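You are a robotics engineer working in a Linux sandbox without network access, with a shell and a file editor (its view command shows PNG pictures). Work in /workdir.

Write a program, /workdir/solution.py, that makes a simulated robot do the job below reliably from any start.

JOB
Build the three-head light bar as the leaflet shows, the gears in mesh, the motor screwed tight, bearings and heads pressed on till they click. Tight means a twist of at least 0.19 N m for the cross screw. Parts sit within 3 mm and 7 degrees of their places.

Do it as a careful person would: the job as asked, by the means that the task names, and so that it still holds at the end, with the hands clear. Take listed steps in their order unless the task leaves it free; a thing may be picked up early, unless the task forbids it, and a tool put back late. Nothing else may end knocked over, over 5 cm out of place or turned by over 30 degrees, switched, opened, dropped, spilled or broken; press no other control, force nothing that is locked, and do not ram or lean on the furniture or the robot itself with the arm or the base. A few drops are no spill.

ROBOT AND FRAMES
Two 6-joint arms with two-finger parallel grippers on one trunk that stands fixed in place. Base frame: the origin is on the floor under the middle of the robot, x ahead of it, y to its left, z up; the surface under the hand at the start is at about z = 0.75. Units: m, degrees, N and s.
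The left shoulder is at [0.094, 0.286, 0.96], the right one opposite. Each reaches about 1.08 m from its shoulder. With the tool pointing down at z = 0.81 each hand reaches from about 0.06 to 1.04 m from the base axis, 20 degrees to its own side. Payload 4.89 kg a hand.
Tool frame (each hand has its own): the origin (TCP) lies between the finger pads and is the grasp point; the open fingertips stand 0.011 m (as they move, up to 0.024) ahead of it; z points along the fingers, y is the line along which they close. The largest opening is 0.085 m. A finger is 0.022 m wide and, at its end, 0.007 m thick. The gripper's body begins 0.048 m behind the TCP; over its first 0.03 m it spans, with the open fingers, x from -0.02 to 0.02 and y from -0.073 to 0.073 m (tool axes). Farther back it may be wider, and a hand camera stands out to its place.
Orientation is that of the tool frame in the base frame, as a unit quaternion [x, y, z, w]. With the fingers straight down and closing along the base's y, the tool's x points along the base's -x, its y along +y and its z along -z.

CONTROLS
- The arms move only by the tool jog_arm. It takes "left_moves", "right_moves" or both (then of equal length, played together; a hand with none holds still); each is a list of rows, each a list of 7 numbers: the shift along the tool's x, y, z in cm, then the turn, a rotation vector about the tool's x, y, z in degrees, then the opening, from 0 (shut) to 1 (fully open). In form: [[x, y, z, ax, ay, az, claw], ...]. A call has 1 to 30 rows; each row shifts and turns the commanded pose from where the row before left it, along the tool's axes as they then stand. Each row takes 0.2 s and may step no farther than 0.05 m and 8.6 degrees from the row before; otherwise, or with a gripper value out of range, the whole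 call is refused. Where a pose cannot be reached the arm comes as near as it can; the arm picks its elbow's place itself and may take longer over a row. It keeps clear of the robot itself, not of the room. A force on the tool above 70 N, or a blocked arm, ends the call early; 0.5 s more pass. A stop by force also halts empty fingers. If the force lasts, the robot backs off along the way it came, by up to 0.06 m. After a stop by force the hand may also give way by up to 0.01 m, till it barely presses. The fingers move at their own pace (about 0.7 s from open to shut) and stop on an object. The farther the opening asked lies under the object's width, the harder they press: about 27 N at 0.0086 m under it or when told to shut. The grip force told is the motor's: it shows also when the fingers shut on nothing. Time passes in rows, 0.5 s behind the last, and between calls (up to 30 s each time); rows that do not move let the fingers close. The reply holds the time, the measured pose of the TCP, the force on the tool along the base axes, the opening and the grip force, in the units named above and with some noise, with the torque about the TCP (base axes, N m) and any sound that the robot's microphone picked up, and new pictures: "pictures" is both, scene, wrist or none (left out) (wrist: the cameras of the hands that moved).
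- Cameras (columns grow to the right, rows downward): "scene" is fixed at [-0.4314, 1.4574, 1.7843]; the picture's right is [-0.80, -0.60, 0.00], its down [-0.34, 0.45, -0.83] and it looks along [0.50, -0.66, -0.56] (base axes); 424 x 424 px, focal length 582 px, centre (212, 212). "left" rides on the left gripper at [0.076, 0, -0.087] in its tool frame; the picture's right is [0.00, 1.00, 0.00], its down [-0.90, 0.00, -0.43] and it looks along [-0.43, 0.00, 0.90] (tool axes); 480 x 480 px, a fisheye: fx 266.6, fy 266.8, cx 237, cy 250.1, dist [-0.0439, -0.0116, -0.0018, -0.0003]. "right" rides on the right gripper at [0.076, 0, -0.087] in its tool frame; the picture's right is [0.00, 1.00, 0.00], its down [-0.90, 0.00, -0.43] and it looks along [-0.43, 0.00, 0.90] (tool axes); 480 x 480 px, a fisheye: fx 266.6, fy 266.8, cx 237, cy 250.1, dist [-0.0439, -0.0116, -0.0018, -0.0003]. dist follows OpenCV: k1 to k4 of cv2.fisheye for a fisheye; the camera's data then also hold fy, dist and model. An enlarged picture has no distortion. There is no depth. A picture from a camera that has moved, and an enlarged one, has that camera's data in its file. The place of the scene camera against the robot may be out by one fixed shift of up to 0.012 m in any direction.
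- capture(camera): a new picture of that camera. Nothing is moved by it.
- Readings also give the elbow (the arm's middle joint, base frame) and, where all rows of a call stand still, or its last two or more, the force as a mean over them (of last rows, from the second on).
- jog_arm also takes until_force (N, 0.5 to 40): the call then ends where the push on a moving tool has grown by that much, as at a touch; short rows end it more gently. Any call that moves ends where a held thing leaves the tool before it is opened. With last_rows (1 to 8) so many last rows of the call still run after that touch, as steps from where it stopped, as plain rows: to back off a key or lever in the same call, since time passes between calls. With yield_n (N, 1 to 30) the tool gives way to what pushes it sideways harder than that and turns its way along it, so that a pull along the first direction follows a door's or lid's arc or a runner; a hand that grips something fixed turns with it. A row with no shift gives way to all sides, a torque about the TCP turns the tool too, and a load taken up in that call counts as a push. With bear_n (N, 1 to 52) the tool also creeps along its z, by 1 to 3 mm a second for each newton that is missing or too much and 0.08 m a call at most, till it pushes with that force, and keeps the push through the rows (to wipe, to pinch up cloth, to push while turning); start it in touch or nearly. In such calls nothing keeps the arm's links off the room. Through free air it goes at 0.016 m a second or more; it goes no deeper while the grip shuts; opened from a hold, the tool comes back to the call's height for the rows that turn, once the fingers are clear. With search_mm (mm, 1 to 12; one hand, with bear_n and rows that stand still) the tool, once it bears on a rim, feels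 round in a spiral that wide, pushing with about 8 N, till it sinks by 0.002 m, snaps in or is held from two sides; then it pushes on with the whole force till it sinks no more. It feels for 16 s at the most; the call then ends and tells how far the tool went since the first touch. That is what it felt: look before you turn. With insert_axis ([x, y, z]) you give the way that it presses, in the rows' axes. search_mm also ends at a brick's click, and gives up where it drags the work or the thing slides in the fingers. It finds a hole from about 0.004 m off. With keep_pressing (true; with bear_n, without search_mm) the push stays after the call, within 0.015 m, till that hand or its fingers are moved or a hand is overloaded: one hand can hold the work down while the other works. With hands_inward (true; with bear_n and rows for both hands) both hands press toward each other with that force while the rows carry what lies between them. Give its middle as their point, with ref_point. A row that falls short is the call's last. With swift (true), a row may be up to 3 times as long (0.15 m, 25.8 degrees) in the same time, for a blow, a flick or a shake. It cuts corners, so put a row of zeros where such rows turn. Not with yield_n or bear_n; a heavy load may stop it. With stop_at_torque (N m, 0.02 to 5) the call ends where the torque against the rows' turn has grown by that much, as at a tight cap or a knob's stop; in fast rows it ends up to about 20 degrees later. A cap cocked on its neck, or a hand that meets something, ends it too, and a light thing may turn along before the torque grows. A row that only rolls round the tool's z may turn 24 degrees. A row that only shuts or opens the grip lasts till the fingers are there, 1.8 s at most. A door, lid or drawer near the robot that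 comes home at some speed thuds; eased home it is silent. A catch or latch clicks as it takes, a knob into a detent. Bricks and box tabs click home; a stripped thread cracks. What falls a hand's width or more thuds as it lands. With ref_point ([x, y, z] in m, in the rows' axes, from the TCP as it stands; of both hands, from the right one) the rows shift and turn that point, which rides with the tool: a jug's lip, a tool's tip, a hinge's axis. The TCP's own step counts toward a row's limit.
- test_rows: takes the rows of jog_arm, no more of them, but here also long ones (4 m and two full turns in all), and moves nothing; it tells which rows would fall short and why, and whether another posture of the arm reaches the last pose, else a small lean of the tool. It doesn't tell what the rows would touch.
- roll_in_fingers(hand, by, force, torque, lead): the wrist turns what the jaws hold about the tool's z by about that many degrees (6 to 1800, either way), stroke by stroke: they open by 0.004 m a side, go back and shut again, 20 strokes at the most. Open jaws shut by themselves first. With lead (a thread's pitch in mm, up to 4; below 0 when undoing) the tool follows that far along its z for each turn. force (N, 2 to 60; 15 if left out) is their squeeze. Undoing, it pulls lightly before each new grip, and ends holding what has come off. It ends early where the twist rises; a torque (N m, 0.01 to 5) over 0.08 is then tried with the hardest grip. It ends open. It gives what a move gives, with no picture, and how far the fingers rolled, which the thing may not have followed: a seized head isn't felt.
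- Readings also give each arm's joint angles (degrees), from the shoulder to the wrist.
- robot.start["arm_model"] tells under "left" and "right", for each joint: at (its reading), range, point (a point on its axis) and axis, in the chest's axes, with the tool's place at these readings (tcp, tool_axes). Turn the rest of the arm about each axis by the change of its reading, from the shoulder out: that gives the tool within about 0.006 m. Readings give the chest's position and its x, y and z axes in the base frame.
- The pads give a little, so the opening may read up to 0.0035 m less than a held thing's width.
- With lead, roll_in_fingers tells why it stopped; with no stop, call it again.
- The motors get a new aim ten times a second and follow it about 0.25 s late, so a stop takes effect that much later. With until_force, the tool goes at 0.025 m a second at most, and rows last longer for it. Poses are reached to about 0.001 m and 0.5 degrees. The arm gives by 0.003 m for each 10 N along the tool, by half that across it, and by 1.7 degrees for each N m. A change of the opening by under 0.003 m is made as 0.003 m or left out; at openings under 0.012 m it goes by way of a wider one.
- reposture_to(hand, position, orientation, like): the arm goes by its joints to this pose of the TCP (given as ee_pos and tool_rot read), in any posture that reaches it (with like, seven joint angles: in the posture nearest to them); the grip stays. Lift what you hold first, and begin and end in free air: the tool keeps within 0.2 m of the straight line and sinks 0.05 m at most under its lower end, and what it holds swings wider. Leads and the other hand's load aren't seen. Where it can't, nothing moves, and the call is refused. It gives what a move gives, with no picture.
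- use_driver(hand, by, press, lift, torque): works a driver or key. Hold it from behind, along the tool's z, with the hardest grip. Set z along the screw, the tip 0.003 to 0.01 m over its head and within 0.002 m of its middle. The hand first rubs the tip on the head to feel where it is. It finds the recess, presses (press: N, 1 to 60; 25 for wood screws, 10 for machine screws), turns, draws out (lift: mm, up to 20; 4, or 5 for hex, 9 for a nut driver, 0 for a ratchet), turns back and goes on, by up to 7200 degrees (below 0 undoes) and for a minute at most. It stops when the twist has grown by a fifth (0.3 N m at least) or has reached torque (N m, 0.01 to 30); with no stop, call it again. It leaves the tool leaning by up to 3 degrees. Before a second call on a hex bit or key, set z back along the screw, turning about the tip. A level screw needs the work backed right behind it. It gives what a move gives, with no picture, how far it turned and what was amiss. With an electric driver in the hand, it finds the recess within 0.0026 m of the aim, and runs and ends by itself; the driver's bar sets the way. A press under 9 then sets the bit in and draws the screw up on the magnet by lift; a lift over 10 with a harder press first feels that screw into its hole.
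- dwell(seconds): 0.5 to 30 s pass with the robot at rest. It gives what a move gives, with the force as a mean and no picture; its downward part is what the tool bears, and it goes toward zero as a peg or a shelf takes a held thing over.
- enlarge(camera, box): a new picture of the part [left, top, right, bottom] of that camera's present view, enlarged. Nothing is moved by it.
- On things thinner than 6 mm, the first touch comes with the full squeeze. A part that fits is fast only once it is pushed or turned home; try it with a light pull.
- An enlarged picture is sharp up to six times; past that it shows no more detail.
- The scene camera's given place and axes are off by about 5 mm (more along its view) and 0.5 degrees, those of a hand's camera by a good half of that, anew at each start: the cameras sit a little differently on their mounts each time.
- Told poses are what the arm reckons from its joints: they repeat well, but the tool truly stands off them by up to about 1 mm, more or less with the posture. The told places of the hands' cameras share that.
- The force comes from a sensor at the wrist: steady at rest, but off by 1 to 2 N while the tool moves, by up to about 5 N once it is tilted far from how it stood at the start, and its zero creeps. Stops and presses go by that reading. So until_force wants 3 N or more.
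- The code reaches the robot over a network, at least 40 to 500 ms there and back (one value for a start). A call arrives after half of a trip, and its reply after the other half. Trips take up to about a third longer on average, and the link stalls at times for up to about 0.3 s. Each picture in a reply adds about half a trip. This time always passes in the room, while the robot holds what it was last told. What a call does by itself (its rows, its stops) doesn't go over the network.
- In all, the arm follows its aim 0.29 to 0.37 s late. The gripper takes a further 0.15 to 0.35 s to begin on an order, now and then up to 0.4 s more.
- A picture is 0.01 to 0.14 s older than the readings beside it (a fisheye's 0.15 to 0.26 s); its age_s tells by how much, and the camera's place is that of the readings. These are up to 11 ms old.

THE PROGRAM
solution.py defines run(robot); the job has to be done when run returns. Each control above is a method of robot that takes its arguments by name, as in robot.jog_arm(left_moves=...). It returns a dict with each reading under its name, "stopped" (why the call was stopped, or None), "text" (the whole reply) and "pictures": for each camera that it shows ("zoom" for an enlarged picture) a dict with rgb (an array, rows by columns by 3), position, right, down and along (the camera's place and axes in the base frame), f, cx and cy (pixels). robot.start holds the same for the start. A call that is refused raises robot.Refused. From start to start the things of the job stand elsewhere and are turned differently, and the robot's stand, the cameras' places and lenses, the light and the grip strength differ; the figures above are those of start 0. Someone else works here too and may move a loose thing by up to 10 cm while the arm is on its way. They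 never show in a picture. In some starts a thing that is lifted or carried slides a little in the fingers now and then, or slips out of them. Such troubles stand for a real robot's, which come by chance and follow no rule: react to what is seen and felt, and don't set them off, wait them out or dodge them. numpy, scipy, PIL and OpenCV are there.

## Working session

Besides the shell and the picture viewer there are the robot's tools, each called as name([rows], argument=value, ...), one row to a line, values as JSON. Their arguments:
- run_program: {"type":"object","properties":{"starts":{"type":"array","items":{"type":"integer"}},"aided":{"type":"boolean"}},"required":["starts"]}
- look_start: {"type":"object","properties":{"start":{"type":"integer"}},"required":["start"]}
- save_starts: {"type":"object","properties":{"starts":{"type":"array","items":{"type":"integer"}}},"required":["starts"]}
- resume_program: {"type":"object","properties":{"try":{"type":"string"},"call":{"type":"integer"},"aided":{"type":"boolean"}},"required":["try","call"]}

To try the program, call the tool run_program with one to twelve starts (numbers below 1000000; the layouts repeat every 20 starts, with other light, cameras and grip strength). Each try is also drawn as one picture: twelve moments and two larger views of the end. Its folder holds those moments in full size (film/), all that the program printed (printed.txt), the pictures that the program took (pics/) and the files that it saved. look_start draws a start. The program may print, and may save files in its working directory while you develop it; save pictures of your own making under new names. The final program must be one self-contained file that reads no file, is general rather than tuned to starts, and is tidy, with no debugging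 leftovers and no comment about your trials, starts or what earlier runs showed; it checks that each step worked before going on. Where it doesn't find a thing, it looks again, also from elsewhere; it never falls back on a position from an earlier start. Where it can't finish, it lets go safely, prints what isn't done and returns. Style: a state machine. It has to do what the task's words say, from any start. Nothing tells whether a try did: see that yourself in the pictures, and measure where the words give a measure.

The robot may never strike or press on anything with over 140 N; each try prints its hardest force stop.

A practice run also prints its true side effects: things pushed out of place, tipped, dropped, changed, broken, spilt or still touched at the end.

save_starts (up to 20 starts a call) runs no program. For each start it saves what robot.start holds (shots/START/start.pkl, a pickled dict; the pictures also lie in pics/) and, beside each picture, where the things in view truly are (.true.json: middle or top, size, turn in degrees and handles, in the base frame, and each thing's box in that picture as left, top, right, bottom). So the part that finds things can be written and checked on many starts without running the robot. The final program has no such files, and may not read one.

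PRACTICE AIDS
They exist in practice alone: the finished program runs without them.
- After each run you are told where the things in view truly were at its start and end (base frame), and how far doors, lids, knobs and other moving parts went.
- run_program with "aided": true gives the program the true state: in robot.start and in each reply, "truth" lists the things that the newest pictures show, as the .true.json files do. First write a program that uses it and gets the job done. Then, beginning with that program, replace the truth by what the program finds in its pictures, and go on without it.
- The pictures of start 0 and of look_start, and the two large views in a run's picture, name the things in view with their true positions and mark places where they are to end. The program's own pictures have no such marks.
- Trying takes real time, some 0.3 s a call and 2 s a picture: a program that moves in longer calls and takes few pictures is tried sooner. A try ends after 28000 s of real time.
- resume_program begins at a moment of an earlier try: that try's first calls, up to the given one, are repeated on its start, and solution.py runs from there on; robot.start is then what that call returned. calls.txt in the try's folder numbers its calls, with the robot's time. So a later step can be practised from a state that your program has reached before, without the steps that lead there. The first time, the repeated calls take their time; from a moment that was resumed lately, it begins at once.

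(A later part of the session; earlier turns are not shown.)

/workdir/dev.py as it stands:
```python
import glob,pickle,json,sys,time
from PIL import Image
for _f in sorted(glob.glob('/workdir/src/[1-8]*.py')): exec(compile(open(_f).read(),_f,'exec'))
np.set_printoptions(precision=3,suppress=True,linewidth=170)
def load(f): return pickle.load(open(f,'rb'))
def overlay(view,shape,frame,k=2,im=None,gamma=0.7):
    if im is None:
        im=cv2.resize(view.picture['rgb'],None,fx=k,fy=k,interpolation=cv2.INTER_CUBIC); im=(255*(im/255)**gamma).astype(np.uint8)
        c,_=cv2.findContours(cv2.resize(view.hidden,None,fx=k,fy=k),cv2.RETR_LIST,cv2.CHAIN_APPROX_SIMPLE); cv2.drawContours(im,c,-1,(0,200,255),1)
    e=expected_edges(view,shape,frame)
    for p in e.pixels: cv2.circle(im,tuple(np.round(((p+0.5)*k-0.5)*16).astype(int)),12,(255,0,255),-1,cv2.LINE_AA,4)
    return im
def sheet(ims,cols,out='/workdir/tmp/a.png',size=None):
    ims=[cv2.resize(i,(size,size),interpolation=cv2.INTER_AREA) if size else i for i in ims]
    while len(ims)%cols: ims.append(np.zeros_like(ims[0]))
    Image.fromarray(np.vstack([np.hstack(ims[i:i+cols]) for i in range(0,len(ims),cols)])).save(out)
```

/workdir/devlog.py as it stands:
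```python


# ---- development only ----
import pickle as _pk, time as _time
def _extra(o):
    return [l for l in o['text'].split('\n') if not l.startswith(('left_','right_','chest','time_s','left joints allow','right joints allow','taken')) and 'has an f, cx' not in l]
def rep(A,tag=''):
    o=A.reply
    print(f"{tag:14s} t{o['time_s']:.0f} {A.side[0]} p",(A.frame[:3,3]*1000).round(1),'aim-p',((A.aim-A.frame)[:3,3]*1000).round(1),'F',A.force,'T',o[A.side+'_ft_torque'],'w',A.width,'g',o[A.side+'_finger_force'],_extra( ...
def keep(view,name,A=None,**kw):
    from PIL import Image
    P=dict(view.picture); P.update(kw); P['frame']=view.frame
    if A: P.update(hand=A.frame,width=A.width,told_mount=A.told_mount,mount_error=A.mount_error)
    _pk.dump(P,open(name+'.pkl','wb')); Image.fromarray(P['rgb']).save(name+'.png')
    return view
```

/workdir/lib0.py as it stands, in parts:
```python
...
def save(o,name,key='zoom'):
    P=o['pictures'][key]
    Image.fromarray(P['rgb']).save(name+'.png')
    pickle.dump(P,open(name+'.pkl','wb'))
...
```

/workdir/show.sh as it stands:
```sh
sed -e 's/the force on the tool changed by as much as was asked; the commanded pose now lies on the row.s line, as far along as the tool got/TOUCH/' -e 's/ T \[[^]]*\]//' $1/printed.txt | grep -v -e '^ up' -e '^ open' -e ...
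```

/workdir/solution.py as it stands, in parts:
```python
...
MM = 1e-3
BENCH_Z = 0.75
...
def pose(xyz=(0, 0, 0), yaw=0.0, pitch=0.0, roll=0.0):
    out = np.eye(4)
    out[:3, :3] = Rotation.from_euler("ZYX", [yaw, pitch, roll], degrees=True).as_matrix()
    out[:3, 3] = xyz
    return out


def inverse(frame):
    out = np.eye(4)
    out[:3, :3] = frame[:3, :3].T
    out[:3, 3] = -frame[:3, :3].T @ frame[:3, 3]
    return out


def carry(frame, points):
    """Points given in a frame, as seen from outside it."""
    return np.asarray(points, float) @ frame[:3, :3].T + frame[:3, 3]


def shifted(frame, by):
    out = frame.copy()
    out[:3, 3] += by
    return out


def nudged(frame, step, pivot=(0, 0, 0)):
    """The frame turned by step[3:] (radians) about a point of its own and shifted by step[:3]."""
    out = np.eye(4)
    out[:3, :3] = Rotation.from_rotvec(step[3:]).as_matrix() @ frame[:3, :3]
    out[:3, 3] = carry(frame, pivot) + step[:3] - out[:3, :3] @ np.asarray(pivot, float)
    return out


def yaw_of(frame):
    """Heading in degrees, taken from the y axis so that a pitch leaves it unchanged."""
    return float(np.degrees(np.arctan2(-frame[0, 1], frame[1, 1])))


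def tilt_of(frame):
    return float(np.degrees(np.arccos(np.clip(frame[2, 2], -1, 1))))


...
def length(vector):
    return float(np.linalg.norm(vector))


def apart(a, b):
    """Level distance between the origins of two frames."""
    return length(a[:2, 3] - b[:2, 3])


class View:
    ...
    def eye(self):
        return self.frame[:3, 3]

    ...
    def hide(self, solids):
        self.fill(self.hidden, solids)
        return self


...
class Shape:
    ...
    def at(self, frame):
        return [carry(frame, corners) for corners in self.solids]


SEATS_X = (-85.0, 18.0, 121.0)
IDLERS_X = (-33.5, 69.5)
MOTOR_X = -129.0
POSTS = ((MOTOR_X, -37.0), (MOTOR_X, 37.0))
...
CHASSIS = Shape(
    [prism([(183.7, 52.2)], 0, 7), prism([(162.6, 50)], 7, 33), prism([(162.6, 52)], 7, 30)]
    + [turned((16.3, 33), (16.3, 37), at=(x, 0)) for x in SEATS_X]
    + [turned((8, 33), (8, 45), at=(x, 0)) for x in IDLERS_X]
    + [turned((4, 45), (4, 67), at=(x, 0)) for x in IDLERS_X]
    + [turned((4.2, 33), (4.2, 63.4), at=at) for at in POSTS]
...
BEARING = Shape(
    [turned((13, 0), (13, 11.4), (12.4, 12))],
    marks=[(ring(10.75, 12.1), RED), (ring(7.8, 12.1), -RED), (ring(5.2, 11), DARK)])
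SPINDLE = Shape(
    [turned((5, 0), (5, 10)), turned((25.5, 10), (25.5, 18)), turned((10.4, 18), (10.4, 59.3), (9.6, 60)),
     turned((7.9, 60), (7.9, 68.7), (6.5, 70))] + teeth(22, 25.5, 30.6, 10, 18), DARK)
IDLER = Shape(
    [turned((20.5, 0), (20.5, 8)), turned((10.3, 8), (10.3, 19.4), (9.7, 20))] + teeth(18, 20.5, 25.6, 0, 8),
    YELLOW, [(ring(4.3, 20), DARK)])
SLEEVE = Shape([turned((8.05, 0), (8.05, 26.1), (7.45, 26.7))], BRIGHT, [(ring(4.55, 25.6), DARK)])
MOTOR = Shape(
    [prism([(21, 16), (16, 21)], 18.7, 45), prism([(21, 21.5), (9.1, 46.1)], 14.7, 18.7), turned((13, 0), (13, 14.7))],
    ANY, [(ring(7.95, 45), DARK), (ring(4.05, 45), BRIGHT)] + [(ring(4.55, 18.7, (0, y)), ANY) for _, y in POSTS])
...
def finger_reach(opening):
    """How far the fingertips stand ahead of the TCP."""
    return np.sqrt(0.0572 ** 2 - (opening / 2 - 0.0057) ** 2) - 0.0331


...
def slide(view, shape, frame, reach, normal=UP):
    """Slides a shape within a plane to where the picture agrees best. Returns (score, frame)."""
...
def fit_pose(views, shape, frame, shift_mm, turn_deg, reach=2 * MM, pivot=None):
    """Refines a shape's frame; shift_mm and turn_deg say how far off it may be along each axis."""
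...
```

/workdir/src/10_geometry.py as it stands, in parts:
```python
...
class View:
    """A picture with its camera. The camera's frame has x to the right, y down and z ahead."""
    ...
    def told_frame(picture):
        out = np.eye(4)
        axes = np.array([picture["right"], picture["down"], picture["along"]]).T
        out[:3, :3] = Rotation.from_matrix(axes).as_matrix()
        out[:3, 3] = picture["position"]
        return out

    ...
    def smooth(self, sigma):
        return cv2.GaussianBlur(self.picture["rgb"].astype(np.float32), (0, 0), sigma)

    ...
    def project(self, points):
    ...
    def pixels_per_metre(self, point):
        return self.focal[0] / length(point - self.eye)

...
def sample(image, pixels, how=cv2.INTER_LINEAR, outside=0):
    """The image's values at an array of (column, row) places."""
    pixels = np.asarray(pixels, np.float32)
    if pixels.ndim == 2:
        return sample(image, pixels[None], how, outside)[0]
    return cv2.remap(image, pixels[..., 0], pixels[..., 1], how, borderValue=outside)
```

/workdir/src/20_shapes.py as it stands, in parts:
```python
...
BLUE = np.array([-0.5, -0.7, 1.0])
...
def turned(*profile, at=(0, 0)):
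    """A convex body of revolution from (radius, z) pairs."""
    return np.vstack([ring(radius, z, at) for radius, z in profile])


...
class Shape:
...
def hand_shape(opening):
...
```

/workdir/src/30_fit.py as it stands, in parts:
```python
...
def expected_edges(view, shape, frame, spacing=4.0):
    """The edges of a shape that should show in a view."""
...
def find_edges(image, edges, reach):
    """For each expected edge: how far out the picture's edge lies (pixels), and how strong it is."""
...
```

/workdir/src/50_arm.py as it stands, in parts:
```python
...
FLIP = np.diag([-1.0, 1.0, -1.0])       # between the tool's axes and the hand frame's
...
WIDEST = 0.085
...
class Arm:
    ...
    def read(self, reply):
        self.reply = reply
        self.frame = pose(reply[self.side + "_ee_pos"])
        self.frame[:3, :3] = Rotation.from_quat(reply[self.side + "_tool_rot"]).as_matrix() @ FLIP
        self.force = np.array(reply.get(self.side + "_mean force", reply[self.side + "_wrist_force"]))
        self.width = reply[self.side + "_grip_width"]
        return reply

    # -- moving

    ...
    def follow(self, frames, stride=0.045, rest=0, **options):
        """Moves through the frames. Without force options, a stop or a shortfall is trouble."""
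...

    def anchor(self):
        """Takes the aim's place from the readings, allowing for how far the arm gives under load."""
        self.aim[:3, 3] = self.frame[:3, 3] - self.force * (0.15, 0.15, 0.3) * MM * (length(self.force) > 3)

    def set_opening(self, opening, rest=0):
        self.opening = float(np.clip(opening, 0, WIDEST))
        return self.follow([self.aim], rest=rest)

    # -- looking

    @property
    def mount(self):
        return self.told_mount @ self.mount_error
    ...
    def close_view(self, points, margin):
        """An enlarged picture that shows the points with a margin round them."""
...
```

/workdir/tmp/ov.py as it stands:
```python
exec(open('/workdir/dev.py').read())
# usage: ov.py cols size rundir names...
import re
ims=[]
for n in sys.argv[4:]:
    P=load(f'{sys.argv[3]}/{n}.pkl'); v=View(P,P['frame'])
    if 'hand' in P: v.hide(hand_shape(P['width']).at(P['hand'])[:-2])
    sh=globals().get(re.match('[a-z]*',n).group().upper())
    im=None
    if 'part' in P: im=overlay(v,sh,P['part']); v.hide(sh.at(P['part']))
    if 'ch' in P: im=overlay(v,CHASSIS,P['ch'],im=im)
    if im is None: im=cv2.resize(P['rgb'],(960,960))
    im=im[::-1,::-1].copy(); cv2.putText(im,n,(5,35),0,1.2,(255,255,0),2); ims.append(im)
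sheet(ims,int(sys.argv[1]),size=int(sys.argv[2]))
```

```bash
cd /workdir
python3 - <<'E'
s=open('src/50_arm.py').read()
s=s.replace('''                break
        return reply
''','''                break
        if rest >= 2:
            self.anchor()
        return reply
''')
a=s.index('    def anchor(self)'); b=s.index('    def set_opening')
s=s[:a]+'''    def anchor(self):
        """Takes the aim from the readings, allowing for how far the arm gives under its load."""
        self.aim = shifted(self.frame, -self.force * (0.15, 0.15, 0.3) * MM * (length(self.force) > 3))

    def settle(self, frame, within=0.35 * MM, stride=0.02):
        """Goes to a frame nearby and corrects what the readings say is missing."""
        for _ in range(3):
            self.follow([frame], stride, rest=3)
            if apart(self.frame, frame) < within:
                break

'''+s[b:]
open('src/50_arm.py','w').write(s)
E
cat > exp_common.py <<'E'
def go(A,F,z=0.90,rest=3):
    A.follow([shifted(A.aim,[0,0,max(0,z-A.aim[2,3])]),pose((A.aim[:3,3]+F[:3,3])/2*[1,1,0]+[0,0,max(z,F[2,3])],(yaw_of(A.aim)+yaw_of(F))/2),shifted(F,[0,0,max(0,z-F[2,3])]),F],rest=rest)
def pick(A,name,shape,xy,pyaw,period,width,tipz,hyaw,rel=None,z=0.90):
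    P=pose([*xy,BENCH_Z],pyaw)
    A.opening=min(WIDEST,width+0.03)
    gz=tipz+finger_reach(width)
    go(A,pose([*xy,BENCH_Z+shape.height+0.055],hyaw),z)
    v=A.close_view(carry(P,shape.middle),shape.reach+0.012)
    sc,P=max((slide(v,shape,P@pose(yaw=a),0.012) for a in np.linspace(-.5,.5,8 if period else 1,endpoint=False)*min(period,20)),key=lambda r:r[0])
    f=fit_pose([v],shape,P,(3,3,0.3),(0.01,0.01,4 if period else 0.01)); P=f.frame
    keep(v,name+'_look',A,part=P)
    print(name,'look',round(f.match,2),(P[:3,3]*1000).round(1),round(yaw_of(P),1))
    if period: 
        P=P@pose(yaw=period*round((hyaw+rel-yaw_of(P))/period)); hyaw=yaw_of(P)-rel
    G=pose([*P[:2,3],BENCH_Z+gz],hyaw)
    A.opening=width+0.012
    A.settle(shifted(G,[0,0,shape.height-tipz+0.005])); A.follow([G],stride=0.015,rest=2); rep(A,' down')
    A.set_opening(0,rest=2); rep(A,' grip')
    held=inverse(A.frame)@P; held[1,3]=0
    A.follow([shifted(A.aim,[0,0,0.03])],stride=0.015)
    return held
def place(A,name,shape,held,ch,T,period,gap=0.012,z=0.90,margin=0.062):
    F=pose((ch@T)[:3,3],yaw_of(ch@T)-(yaw_of(held) if period else 0))@pose(-held[:3,3])
    go(A,shifted(F,[0,0,gap]),z,rest=4); rep(A,' hover')
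    P=A.frame@held
    v=A.close_view(carry(P,shape.middle),shape.reach+0.005)
    f=fit_pose([v],shape,P,(1,1,0.4),(1,1,3 if period else .01)); 
    Q=slide(v,shape,P,0.012,A.frame[:3,1])[1]
    f2=fit_pose([v],shape,Q,(4,4,4),(3,3,3 if period else .01))
    print(' free',round(f2.match,2),((inverse(A.frame)@f2.frame)[:3,3]*1000).round(2),np.degrees((inverse(A.frame)@f2.frame)[:2,2]).round(2))
    if f2.match>f.match+0.1: f=f2
    keep(v,name+'_held',A,part=f.frame,prior=P)
    h2=inverse(A.frame)@f.frame
    print(' held',round(f.match,2),(held[:3,3]*1000).round(2),(h2[:3,3]*1000).round(2),'axis',np.degrees(h2[:2,2]).round(2),'yaw',round(yaw_of(held),1),round(yaw_of(h2),1))
    v=A.close_view((ch@T)[:3,3],margin); v.hide(shape.at(f.frame))
    for s,t in DONE: v.hide(s.at(ch@t))
    g=fit_pose([v],CHASSIS,ch,(1,1,0.5),(0.1,0.1,.3),pivot=T[:3,3]); 
    keep(v,name+'_site',A,part=f.frame,ch=g.frame)
    print(' site',round(g.match,2),(g.step*1000).round(2))
    W=g.frame@T
    if not period: W=pose(W[:3,3],yaw_of(f.frame))
    F=W@inverse(h2) if tilt_of(h2)>1 else pose(W[:3,3],yaw_of(W))@inverse(pose(h2[:3,3],yaw_of(h2)))
    DONE.append((shape,T))
    return F,g.frame
DONE=[]
def left(A,F): print('   left',((A.frame-F)[:3,3]*1000).round(2))
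def seat(A,F,above,fo=5):
    A.settle(shifted(F,[0,0,above+0.003])); rep(A,' above')
    A.follow([shifted(A.aim,[0,0,-above-0.008])],stride=0.002,until_force=fo); rep(A,f' push{fo}'); left(A,F)
    if A.frame[2,3]-F[2,3]>0.003:
        A.follow([A.aim],rest=2,bear_n=8,search_mm=3); rep(A,' search'); left(A,F)
def release(A,width,name,ch,T):
    A.set_opening(width+0.012,rest=2); rep(A,' open')
    A.follow([shifted(A.aim,[0,0,0.05])],stride=0.02,rest=3); rep(A,' up')
    keep(A.close_view((ch@T)[:3,3]+[0,0,0.01],0.06),name+'_done',A,ch=ch)
def press(A,width,rise,op,forces):
    A.set_opening(width+0.01,rest=2); A.follow([shifted(A.aim,[0,0,rise+0.005])],rest=2); A.set_opening(op,rest=2)
    A.follow([shifted(A.aim,[0,0,-0.012])],stride=0.002,until_force=4); rep(A,' touch')
    for fo in forces:
        o=A.follow([A.aim],rest=4,bear_n=fo); rep(A,f' bear{fo}')
        if 'heard' in o: break
    A.follow([shifted(A.frame,[0,0,0.005])],rest=2)
def left_arm(robot):
    L=Arm(robot,'left')
    L.mount_error=nudged(np.eye(4),np.array([-0.97,0.34,-3.1,-0.7,3.1,-3.35])*MM)
    return L
E
cat > exp1.py <<'E'
def run(robot):
    L=left_arm(robot)
    ch=pose([0.5637,0.256,BENCH_Z],-89.3)
    for k,xy in enumerate(([.498,.58],[.735,.533],[.642,.726])):
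        n=f'bearing{k}'; T=pose([SEATS_X[k]*MM,0,0.033],90)
        held=pick(L,n,BEARING,xy,0,0,0.026,0.0055,0)
        F,ch=place(L,n,BEARING,held,ch,T,0,gap=0.016)
        seat(L,F,0.004); press(L,0.026,0.007,0.013,(16,20,24,28,32)); release(L,0.026,n,ch,T)
    for k,xy in enumerate(([.439,.401],[.42,.533],[.81,.548])):
        n=f'spindle{k}'; T=pose([SEATS_X[k]*MM,0,0.035],0)
        held=pick(L,n,SPINDLE,xy,0,360/22,0.0208,0.030,0,rel=-90,z=0.93)
        F,ch=place(L,n,SPINDLE,held,ch,T,1,gap=0.024,z=0.95)
        seat(L,F,0.010); release(L,0.0208,n,ch,T)
    for k,xy in enumerate(([.707,.381],[.747,.138])):
        n=f'idler{k}'; T=pose([IDLERS_X[k]*MM,0,0.045],10)
        held=pick(L,n,IDLER,xy,0,20,0.0206,0.0095,0,rel=10,z=0.93)
        F,ch=place(L,n,IDLER,held,ch,T,1,gap=0.034,z=0.93)
        seat(L,F,0.022); release(L,0.0206,n,ch,T)
    for k,xy in enumerate(([.444,.2],[.758,.065])):
        n=f'sleeve{k}'; T=pose([POSTS[k][0]*MM,POSTS[k][1]*MM,0.033],90)
        held=pick(L,n,SLEEVE,xy,0,0,0.0161,0.008,-20*k,z=0.93)
        F,ch=place(L,n,SLEEVE,held,ch,T,0,gap=0.043,z=0.93)
        seat(L,F,0.031); release(L,0.0161,n,ch,T)
    n='motor'; T=pose([MOTOR_X*MM,0,0.045],0)
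    held=pick(L,n,MOTOR,[.465,.729],23,180,0.042,0.023,23,rel=0,z=0.93)
    F,ch=place(L,n,MOTOR,held,ch,T,1,gap=0.022,z=0.93,margin=0.075)
    seat(L,F,0.009); release(L,0.042,n,ch,T)
E
cat src/[1-5]*.py devlog.py exp_common.py exp1.py > solution.py; python3 -c "import solution"
```

```text
(no output)
```

run_program(starts=[0], aided=true)

```text
start 0: the program ran to its end; ended at 358 s after 204 calls; force stops 0; side effects: none; picture: runs/010_start0/film.png
truly, at the start (base frame, m): short bar chassis middle [0.563, 0.255, 0.783], turned -89.0 degrees; geared spindle middle [0.81, 0.548, 0.785], turned 124.0 degrees; geared spindle middle [0.439, 0.401, 0.785], turned 64.0 degrees; geared spindle middle [0.42, 0.533, 0.785], turned -135.0 degrees; idler gear middle [0.707, 0.381, 0.76], turned -46.0 degrees; motor sleeve middle [0.444, 0.2, 0.763], turned 49.0 degrees; end block middle [0.718, 0.29, 0.768], turned -57.0 degrees; idler gear middle [0.747, 0.138, 0.76], turned -29.0 degrees; motor sleeve middle [0.758, 0.065, 0.763], turned -44.0 degrees; end block middle [0.67, 0.175, 0.768], turned 2.0 degrees; drive motor middle [0.465, 0.729, 0.772], turned -157.0 degrees; ball bearing middle [0.498, 0.58, 0.756], turned -11.0 degrees; beam head middle [0.422, -0.107, 0.77], turned 120.0 degrees; ball bearing middle [0.735, 0.533, 0.756], turned -36.0 degrees; beam head middle [0.549, -0.04, 0.77], turned -2.0 degrees; ball bearing middle [0.642, 0.726, 0.756], turned -75.0 degrees
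truly, at the end (base frame, m): short bar chassis middle [0.564, 0.255, 0.783], turned -89.0 degrees; geared spindle middle [0.565, 0.134, 0.82], turned 124.0 degrees; geared spindle middle [0.562, 0.341, 0.82], turned 58.0 degrees; geared spindle middle [0.564, 0.237, 0.82], turned -138.0 degrees; idler gear middle [0.563, 0.289, 0.805], turned -129.0 degrees; motor sleeve middle [0.525, 0.384, 0.796], turned 49.0 degrees; end block middle [0.718, 0.29, 0.768], turned -57.0 degrees; idler gear middle [0.565, 0.186, 0.805], turned -110.0 degrees; motor sleeve middle [0.599, 0.385, 0.796], turned -23.0 degrees; end block middle [0.67, 0.175, 0.768], turned 2.0 degrees; drive motor middle [0.562, 0.385, 0.817], turned 91.0 degrees; ball bearing middle [0.562, 0.341, 0.789], turned -11.0 degrees; beam head middle [0.422, -0.107, 0.77], turned 120.0 degrees; ball bearing middle [0.564, 0.237, 0.789], turned -36.0 degrees; beam head middle [0.549, -0.04, 0.77], turned -2.0 degrees; ball bearing middle [0.565, 0.134, 0.789], turned -74.0 degrees
76 g 0.1 
sleeve1 look 1.0 [759.   64.9 750.2] -0.0
 down          t306 l p [759.9  65.2 781.7] aim-p [0. 0. 0.] F [ 0.56 -0.04  0.22] T [0.03, 0.03, 0.01] w 0.0276 g 0.1 
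 grip          t308 l p [759.8  65.2 781.7] aim-p [0. 0. 0.] F [0.34 0.   0.29] T [0.01, 0.07, 0.02] w 0.016 g 26.8 
 hover         t314 l p [600.7 385.8 859.3] aim-p [0. 0. 0.] F [0.84 0.13 0.23] T [-0.01, 0.08, 0.02] w 0.016 g 27.3 
 free 0.9 [ -0.82  -0.15 -30.15] [-0.34  0.68]
 held 0.89 [ -0.75   0.   -31.54] [ -0.33  -0.08 -30.98] axis [0.05 0.52] yaw 19.5 19.5
 site 0.99 [-0.05  0.08  0.   -0.02  0.05 -1.  ]
 above         t320 l p [599.5 385.1 849.1] aim-p [0. 0. 0.] F [ 0.62 -0.12  0.15] T [0.06, 0.09, 0.01] w 0.016 g 27.4 
 push5         t324 l p [600.1 385.1 814.1] aim-p [0. 0. 0.] F [0.5 0.  0.9] T [0.0, 0.07, 0.02] w 0.016 g 26.5 ["stopped in row 20 (left hand): the force on the tool changed by as much as was asked; the commanded pose now lies on the row's line, as far along as the tool got"]
   left [ 0.71 -0.41 -0.55]
 open          t326 l p [600.1 385.2 814.2] aim-p [0. 0. 0.] F [0.61 0.01 0.29] T [-0.01, 0.09, 0.01] w 0.028 g 0.0 
 up            t328 l p [599.8 385.7 864.2] aim-p [0. 0. 0.] F [ 0.1   0.07 -0.07] T [0.01, 0.06, 0.0] w 0.028 g 0.1 
motor look 0.85 [465.3 729.  750.1] 22.5
 down          t340 l p [465.1 729.1 795.1] aim-p [0. 0. 0.] F [ 0.6  -0.03  0.13] T [0.03, 0.08, 0.02] w 0.054 g 0.1 
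 grip          t342 l p [464.9 728.9 795.2] aim-p [0. 0. 0.] F [ 0.52 -0.12  0.2 ] T [0.04, 0.1, 0.02] w 0.042 g 26.6 
 hover         t349 l p [563.1 386.4 863.7] aim-p [0. 0. 0.] F [ 0.92  0.04 -2.21] T [-0.01, 0.1, 0.01] w 0.042 g 27.2 
 free 0.89 [  0.13   0.09 -44.19] [-0.08 -0.03]
 held 0.85 [  0.45   0.   -45.08] [  0.36  -0.22 -44.91] axis [0.31 0.35] yaw 0.1 0.0
 site 1.0 [ 0.03 -0.1   0.06 -0.01  0.02  0.66]
 above         t351 l p [562.2 385.5 852.9] aim-p [0. 0. 0.] F [ 0.6   0.09 -2.17] T [0.01, 0.09, 0.02] w 0.042 g 26.8 
 push5         t354 l p [562.6 384.8 840.5] aim-p [0. 0. 0.] F [ 0.6  0.1 -2.1] T [0.0, 0.09, 0.02] w 0.042 g 26.5 ["stopped in row 9 (left hand): the force on the tool changed by as much as was asked; the commanded pose now lies on the row's line, as far along as the tool got"]
   left [ 0.29 -0.4  -0.13]
 open          t355 l p [562.6 384.7 840.6] aim-p [0. 0. 0.] F [ 0.57  0.12 -0.26] T [0.02, 0.08, 0.02] w 0.0544 g 0.1 
 up            t357 l p [562.3 384.7 890.8] aim-p [0. 0. 0.] F [ 0.23  0.15 -0.22] T [0.01, 0.07, 0.0] w 0.0544 g 0.0
```

```bash
cd /workdir; sed -i "s/-e '^ down'/-e '^ down' -e '^ hover' -e '^ above' -e '^ grip'/; s/ | tr -s ' '/ | tr -s ' ' | sed -e 's\/aim-p .0. 0. 0.. \/\/' -e 's\/..stopped in row . *[0-9]* (left hand): \/\/'/" show.sh; sh show.sh runs/010_start0 | grep -v '^ push' | head -90 | cut -c1-200; python3 tmp/ov.py 4 420 runs/010_start0 spindle2_look spindle2_held idler0_held idler0_done idler1_site idler1_done sleeve0_held sleeve0_site sleeve1_done motor_held motor_site motor_done
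```

```text
bearing0 look 0.95 [498.5 579.8 750.4] -0.0
 free 0.86 [ 0.61 -0.11 -28.98] [-0.66 -0.15]
 held 0.86 [ 0.68 0. -29.46] [ 0.74 -0.11 -29.12] axis [-0.8 -0.13] yaw -0.0 -0.0
 site 0.81 [ 0.05 0.16 0.35 -0.01 -0.11 1.25]
 left [ 0.34 -0.05 1.62]
 touch t32 l p [562.7 341.1 820.6] F [ 0.3 -0.2 1.1] w 0.0136 g 0.7 TOUCH"]
 bear16 t34 l p [562.8 341. 820.4] aim-p [ 0.4 0.1 -4.3] F [-2.74 -0.73 14.42] w 0.0136 g 0.1 
 bear20 t36 l p [562.7 341.1 820.3] aim-p [ 0.4 0.3 -5.8] F [-2.98 -1.81 19.32] w 0.0136 g 0.5 
 bear24 t38 l p [562.3 341.2 819.3] aim-p [ 0.7 0.1 -6.7] F [-4.52 -0.82 22.47] w 0.0136 g 1.6 ['heard: snap']
bearing1 look 0.95 [735.1 533.6 750.3] 0.0
 free 0.86 [ -0.05 0.46 -28.35] [ 0.26 -0.4 ]
 held 0.86 [ 0.16 0. -29.31] [ 0.19 0.46 -28.61] axis [ 0.01 -0.38] yaw -0.1 -0.1
 site 0.88 [-0.17 -0.32 0.31 0.04 -0.25 -0.1 ]
 left [-0.03 0.13 1.62]
 touch t71 l p [563.8 237.6 820.7] F [0.4 0. 0.9] w 0.0128 g 0.1 TOUCH"]
 bear16 t73 l p [564.3 237.4 820.5] aim-p [ 0.4 -0.1 -4.3] F [-2.63 0.58 14.29] w 0.0128 g 0.0 
 bear20 t74 l p [564.3 237.3 820.4] aim-p [ 0.6 -0.1 -5.9] F [-4.32 0.82 19.58] w 0.0128 g 0.1 
 bear24 t76 l p [563.9 237.2 819.2] aim-p [ 0.8 -0.2 -6.7] F [-5.44 1.08 22.47] w 0.0128 g 0.8 ['heard: snap']
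bearing2 look 0.95 [642.5 726.5 750.5] 0.0
 free 0.83 [ -0.28 0.2 -27.77] [ 0.2 -0.65]
 held 0.83 [ -0.06 0. -28.57] [ -0.05 0.19 -28.01] axis [-0.04 -0.6 ] yaw -0.1 -0.1
 site 0.92 [ 0.09 -0.58 0.27 0.07 -0.12 0.28]
 left [ 0.05 -0.07 1.35]
 touch t112 l p [565.2 133.9 820.7] F [0.4 0.1 0.9] w 0.0132 g 0.0 TOUCH"]
 bear16 t114 l p [565.5 133.9 820.5] aim-p [ 0.2 -0. -4.2] F [-1.4 0.11 13.97] w 0.0136 g 0.1 
 bear20 t116 l p [565.6 133.8 820.4] aim-p [ 0.4 0. -5.8] F [-2.5 -0.25 19.21] w 0.0136 g 0.0 
 bear24 t117 l p [565.5 133.5 819.4] aim-p [ 0.5 -0. -6.8] F [-3.6 0.14 22.65] w 0.0136 g 0.7 ['heard: snap']
spindle0 look 0.6 [439.8 400.8 750. ] -1.9
 free 0.8 [ -0.44 0.17 -53. ] [0.31 0.05]
 held 0.76 [ -0.53 0. -53.77] [ -0.19 0.17 -53.67] axis [0.04 0.12] yaw -89.8 -89.6
 site 0.93 [-0.14 0.61 -0.07 0.18 0.21 -0.15]
 left [ 0.07 -0.09 -0.75]
spindle1 look 0.65 [421. 532.8 750.1] -3.4
 free 0.77 [ -0.38 0.48 -52.81] [ 0.01 -0.57]
 held 0.75 [ 0.14 0. -53.44] [ -0.21 0.48 -53.36] axis [ 0.04 -0.56] yaw -89.8 -90.0
 site 0.91 [ 0.1 0.02 -0.01 0.05 0.08 -0.13]
 left [ 0.26 -0.2 -0.5 ]
spindle2 look 0.6 [811.4 548.7 750. ] -6.5
 free 0.77 [ -0.71 0.23 -53.16] [ 0.58 -0.06]
 held 0.73 [ -0.15 0. -54.06] [ -0.41 0.26 -53.95] axis [ 0.47 -0.17] yaw -90.3 -90.3
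 site 0.98 [ 0.07 -0.53 0.28 0.18 -0.09 0.49]
 left [ 0.41 0.3 -0.64]
idler0 look 0.75 [707.5 381.6 750. ] 4.2
 free 0.76 [ 0.51 0.23 -33.43] [ 0.31 -0.21]
 held 0.75 [ 0.2 0. -33.69] [ 0.58 0.21 -33.56] axis [ 0.33 -0.07] yaw 9.9 9.8
 site 0.98 [ 0.09 0.06 -0.48 -0.01 -0.01 -0.19]
 left [ 0.2 -0.08 -0.35]
idler1 look 0.74 [748. 138.2 750. ] 0.8
 free 0.74 [ 0.7 -0.17 -33.2 ] [0.02 0.33]
 held 0.73 [ 1.04 0. -33.39] [ 0.8 -0.16 -33.34] axis [-0.01 0.31] yaw 10.2 10.3
 site 1.0 [-0.18 -0.02 -0.07 0.14 0.02 0.31]
 left [ 0.01 -0.49 -0.3 ]
sleeve0 look 1.0 [445.1 200.1 750.3] 0.0
 free 0.66 [ -0.76 -0.15 -29.74] [-0.42 -0.04]
 held 0.69 [ -0.51 0. -31.05] [ -0.21 -0.18 -30.72] axis [0.02 0.03] yaw -0.1 -0.1
 site 1.0 [ 0.35 0.45 -0.02 0.01 0.1 -0.09]
 left [ 0.46 -0.5 -0.18]
sleeve1 look 1.0 [759. 64.9 750.2] -0.0
 free 0.9 [ -0.82 -0.15 -30.15] [-0.34 0.68]
 held 0.89 [ -0.75 0. -31.54] [ -0.33 -0.08 -30.98] axis [0.05 0.52] yaw 19.5 19.5
 site 0.99 [-0.05 0.08 0. -0.02 0.05 -1. ]
 left [ 0.71 -0.41 -0.55]
motor look 0.85 [465.3 729. 750.1] 22.5
 free 0.89 [ 0.13 0.09 -44.19] [-0.08 -0.03]
 held 0.85 [ 0.45 0. -45.08] [ 0.36 -0.22 -44.91] axis [0.31 0.35] yaw 0.1 0.0
 site 1.0 [ 0.03 -0.1 0.06 -0.01 0.02 0.66]
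 left [ 0.29 -0.4 -0.13]
```

View /workdir/tmp/a.png

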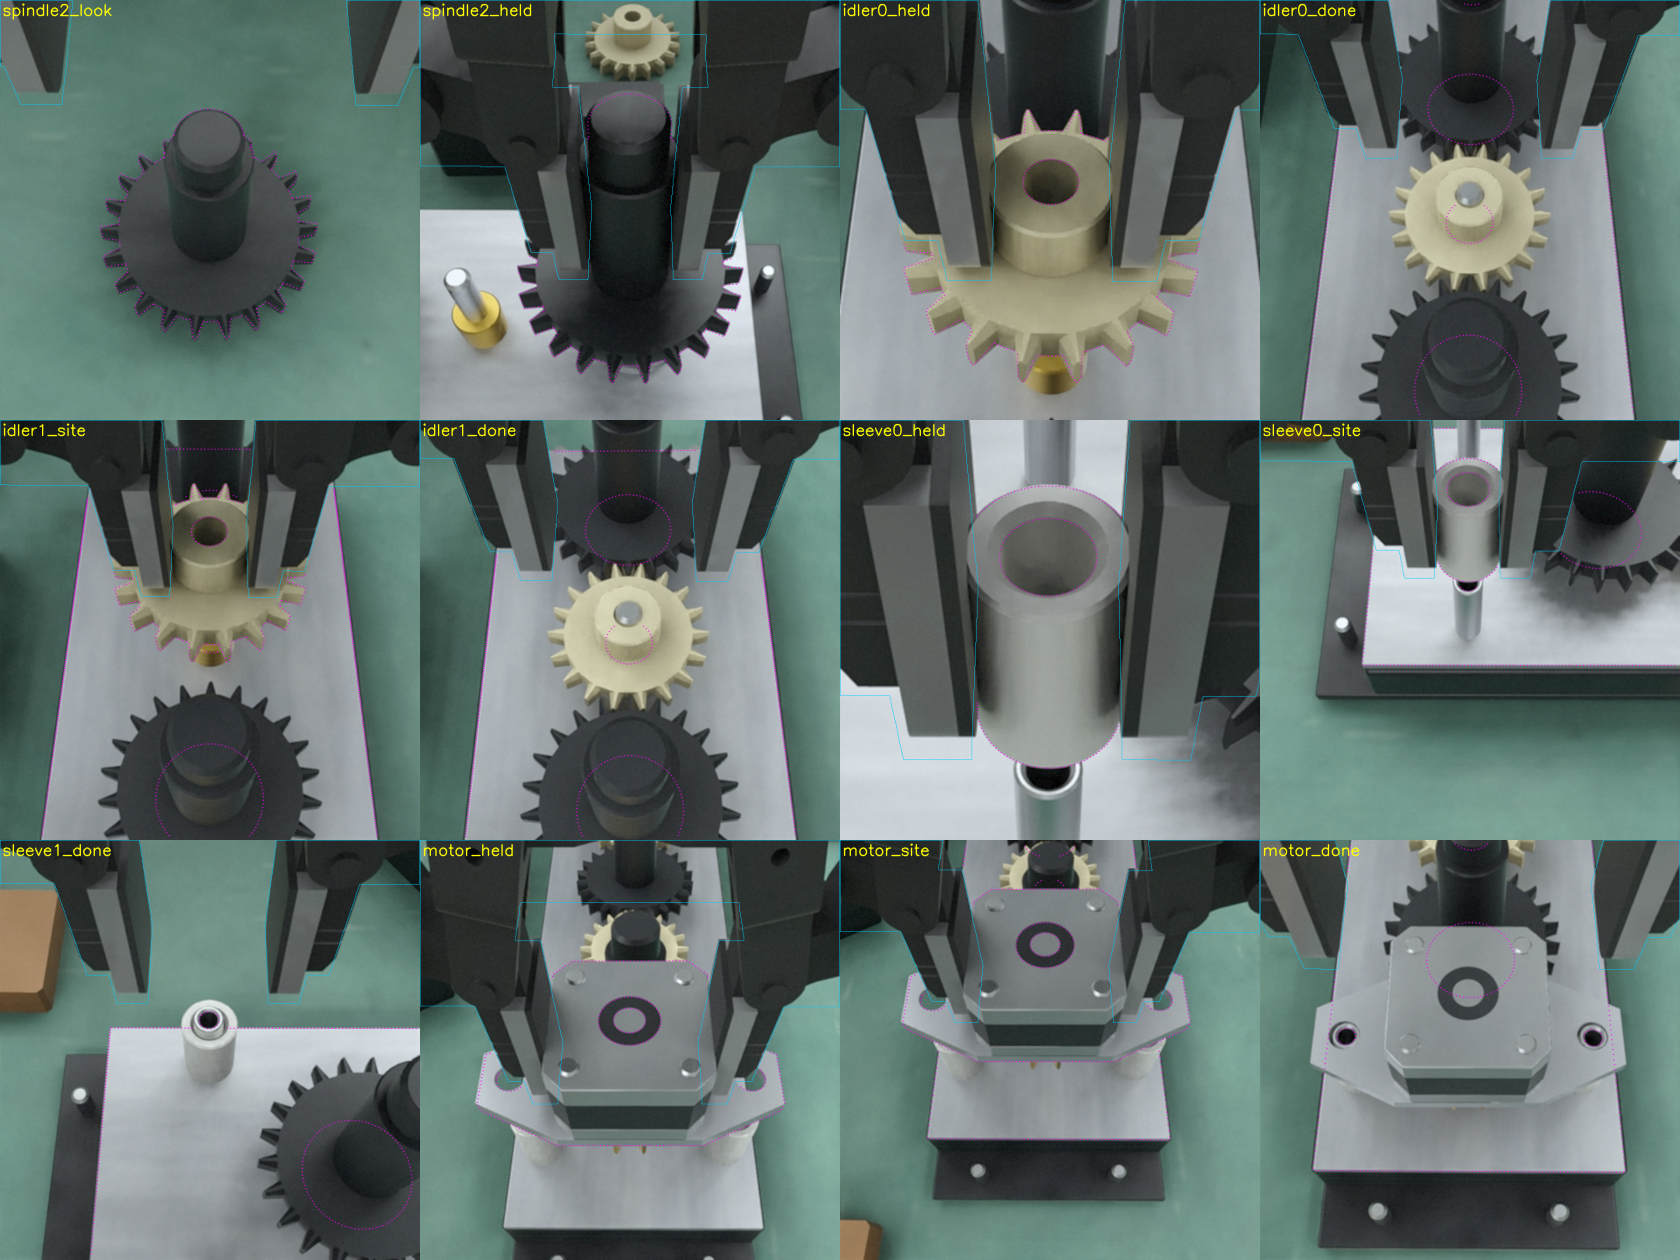

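```bash
cd /workdir
cat > tmp/t7.py <<'E'
exec(open('/workdir/dev.py').read())
DRIVER=Shape([turned((3,8),(3,92)),turned((9,92),(11.5,95),(11,112)),turned((11,112),(15,138),(15,180),(12,193),(9,196))],BLUE)
me=nudged(np.eye(4),np.array([0.13,0.9,-1.3,8.6,-2.6,-1.7])*MM)
vs=[]
for n in ('side','side2','top'):
    P=load(f'runs/005_start0/driver_{n}.pkl'); vs.append(View(P,View.told_frame(P)@me))
H=Shape(DRIVER.solids[1:],BLUE)
f=fit_pose(vs,H,pose([.668,-.023,.75]),(5,5,5),(2,2,.01),reach=5*MM); print(f.match,f.frame)
sheet([overlay(v,DRIVER,f.frame)[::-1,::-1] for v in vs],3,size=640)
E
python3 tmp/t7.py
```

```text
0.07439824945295405 [[ 1.     0.     0.004  0.668]
 [ 0.     1.    -0.003 -0.023]
 [-0.004  0.003  1.     0.749]
 [ 0.     0.     0.     1.   ]]
```

View /workdir/tmp/a.png

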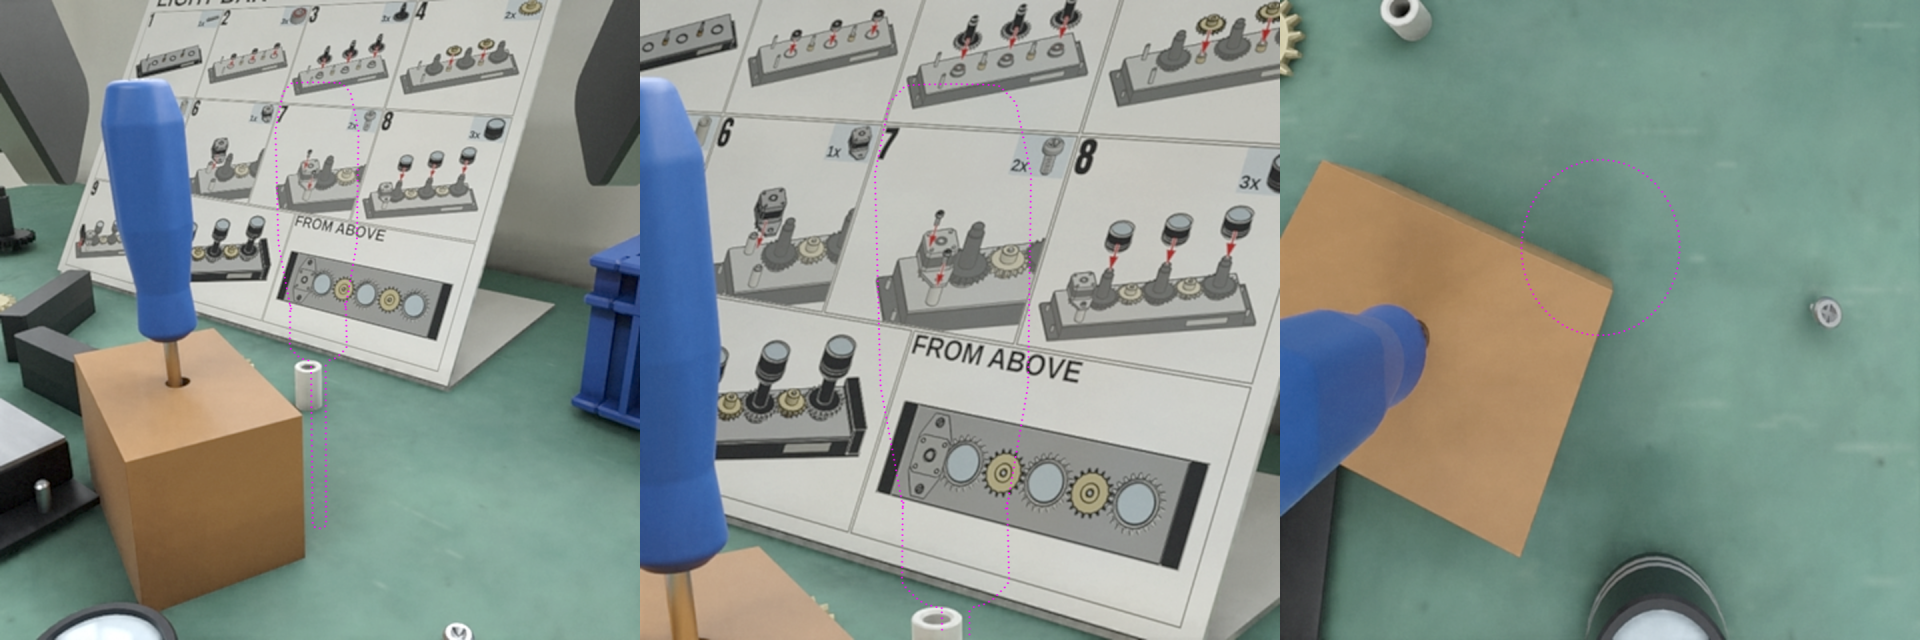

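```bash
cd /workdir && sed -n 1,40p tmp/meas.py | head -30; cat > tmp/t7.py <<'E'
exec(open('/workdir/dev.py').read())
from scipy.optimize import least_squares
def mk(d): return Shape([turned((d[0],92),(d[1],94),(d[1],95)),turned((d[1],95),(d[2],d[3])),turned((d[2],d[3]),(d[4],d[5]),(d[4],d[6]),(d[7],d[8]))],BLUE)
d=np.array([9,12,11,108,15,138,180,11,196.])
me=nudged(np.eye(4),np.array([0.13,0.9,-1.3,8.6,-2.6,-1.7])*MM)
vs=[]
for n in ('side','side2','top'):
    P=load(f'runs/005_start0/driver_{n}.pkl'); vs.append(View(P,View.told_frame(P)@me))
H=mk(d)
best=max(((sum(slide(v,H,pose([x,y,.75]),0.004)[0] for v in vs),x,y) for x in np.arange(.60,.70,.006) for y in np.arange(-.02,.05,.006)))
print(best)
F=pose([*best[1:],.75])
for it in range(4):
    f=fit_pose(vs,mk(d),F,(5,5,5),(2,2,.01),reach=(6 if it==0 else 2)*MM); F=f.frame; print(f.match,F[:3,3],F[:3,2])
    # residual profile
Z=[];R=[]
for v in vs[:2]:
    e=expected_edges(v,mk(d),F); s=v.pixels_per_metre(carry(F,[0,0,.14])); o,st=find_edges(v.smooth(1),e,3*MM*s)
    m=(np.abs(e.normals[:,0])>0.8)&(st>15); Z+=list(e.points[m,2]/MM); R+=list(np.linalg.norm(e.points[m,:2],axis=1)/MM+o[m]/s/MM)
Z=np.array(Z);R=np.array(R)
print([(z,round(np.median(R[abs(Z-z)<2]),1)) for z in range(94,198,4)])
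sheet([overlay(v,mk(d),F)[::-1,::-1] for v in vs],3,size=560)
E
python3 tmp/t7.py
```

```text
import sys; sys.path.insert(0,'/workdir')
from dev import *
def measure(pics,make,dims,frame,pspread,mount=np.zeros(6),mspread=1e-7,reaches=(4,3,2,1.5,1,0.7,0.5,0.5,0.4),dspread=3.0,verbose=True):
    """free dims + pose + mount; uses nearest-curve residuals so that dims can vary"""
    from scipy.spatial import cKDTree
    names=list(dims); d0=np.array([dims[n] for n in names],float)
    views=[View(p) for p in pics]; told=[v.frame for v in views]; ims=[v.smooth(1.0) for v in views]
    x=np.zeros(12+len(names)); spread=np.r_[np.array(pspread[:3])*MM,np.radians(pspread[3:]),np.ones(6)*mspread,np.ones(len(names))*dspread*MM]
    def setup(x):
        M=nudged(np.eye(4),mount+x[6:12])
        for v,t in zip(views,told): v.frame=t@M
        return make(**dict(zip(names,d0+x[12:]/MM))),nudged(frame,x[:6])
    def allpts(sh): return np.vstack(sh.solids+[m[0] for m in sh.marks])
    for reach in reaches:
        sh,fr=setup(x); obs=[]
        for v,im in zip(views,ims):
            e=expected_edges(v,sh,fr,3.0)
            if len(e.points)==0: obs.append(None); continue
            span=max(2,reach*MM*v.pixels_per_metre(carry(fr,e.points.mean(0))))
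            off,st=find_edges(im,e,span); obs.append((e.pixels,e.pixels+e.normals*off[:,None],np.clip((st-4)/25,0,1),np.full(len(st),span),e.normals))
        def res(x):
            sh,fr=setup(x); out=[]
            for v,o in zip(views,obs):
                if o is None: continue
                e=expected_edges(v,sh,fr,1.0); dd,i=cKDTree(np.c_[e.pixels,e.normals*3]).query(np.c_[o[0],o[4]*3])
                out.append(((e.pixels[i]-o[1])*o[4]).sum(1))
            return np.concatenate(out)
        r=res(x); J=np.array([(res(x+5e-5*u)-r)/5e-5 if s>1e-6 else 0*r for u,s in zip(np.eye(len(x)),spread)]).T
        tr=np.concatenate([o[2] for o in obs if o]); sp=np.concatenate([o[3] for o in obs if o]); ch=np.zeros(len(x))
        for wd in (1,0.5,0.3,0.25):
(2.9004009153223116, np.float64(0.642), np.float64(0.039999999999999994))
0.729106628242075 [0.642 0.035 0.75 ] [-0.01   0.023  1.   ]
0.7241379310344828 [0.642 0.035 0.75 ] [-0.009  0.026  1.   ]
0.7118155619596542 [0.642 0.035 0.75 ] [-0.008  0.026  1.   ]
0.7126436781609196 [0.642 0.035 0.75 ] [-0.008  0.026  1.   ]
[(94, np.float64(11.9)), (98, np.float64(12.3)), (102, np.float64(11.9)), (106, np.float64(11.6)), (110, np.float64(11.2)), (114, np.float64(11.0)), (118, np.float64(11.6)), (122, np.float64(12.1)), (126, np.float64(12.8)), (130, np.float64(13.3)), (134, np.float64(14.2)), (138, np.float64(14.6)), (142, np.float64(14.9)), (146, np.float64(14.9)), (150, np.float64(14.9)), (154, np.float64(15.0)), (158, np.float64(15.0)), (162, np.float64(15.0)), (166, np.float64(15.0)), (170, np.float64(15.0)), (174, np.float64(15.1)), (178, np.float64(15.1)), (182, np.float64(14.9)), (186, np.float64(13.8)), (190, np.float64(12.6)), (194, np.float64(11.3))]
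```

View /workdir/tmp/a.png

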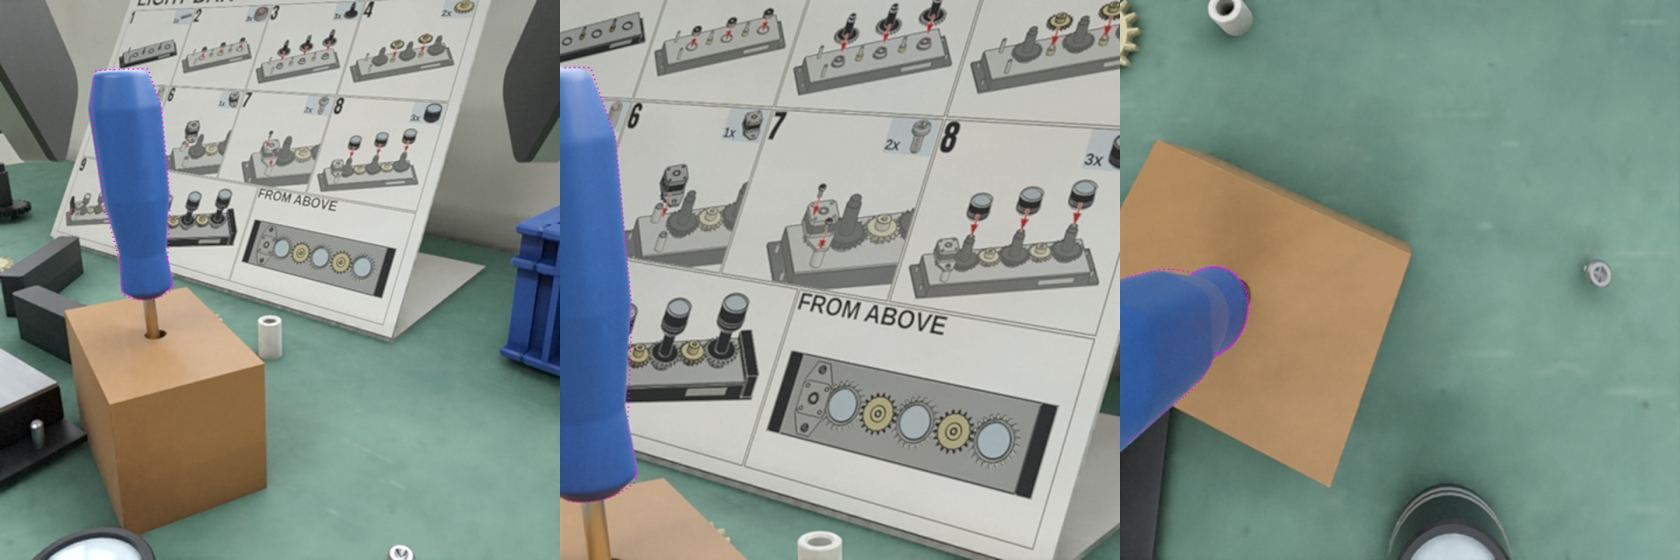

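```bash
cd /workdir && cat > tmp/ortho.py <<'E'
exec(open('/workdir/dev.py').read())
def mosaic(views,x0,x1,y0,y1,z,res=0.001):
    X,Y=np.meshgrid(np.arange(x1,x0,-res),np.arange(y1,y0,-res),indexing='ij'); P=np.dstack([X,Y,np.full(X.shape,z)])
    best=np.full(X.shape,9.); out=np.zeros(X.shape+(3,),np.uint8)
    for v in views:
        px=v.project(P); d=np.hypot(X-v.eye[0],Y-v.eye[1]); ok=(sample(v.hidden,px,cv2.INTER_NEAREST,1)==0)&(d<best)
        out[ok]=sample(v.picture['rgb'],px)[ok]; best[ok]=d[ok]
    return out
def sviews(s):
    vs=[]
    for P in load(f'/workdir/runs/006_start{s}/survey.pkl'):
        F=pose(P['tp']); F[:3,:3]=Rotation.from_quat(P['tq']).as_matrix()@FLIP
        vs.append(View(P).hide(hand_shape(.085).at(F)[:-2]))
    return vs
if __name__=='__main__':
    ims=[]
    for s in map(int,sys.argv[1:]):
        vs=sviews(s); e=np.array([v.eye for v in vs]); x0=e[:,0].min()-0.08; yc=e[:,1].mean(); print(s,x0+.62,yc+.66)
        ims.append(mosaic(vs,x0,x0+.62,yc-.66,yc+.66,0.765)[:620,:1320])
    Image.fromarray(np.vstack(ims)).save('/workdir/tmp/a.png')
E
python3 tmp/ortho.py 0 1
```

```text
0 0.9389 0.9038333333333334
1 0.8392 0.7541666666666667
```

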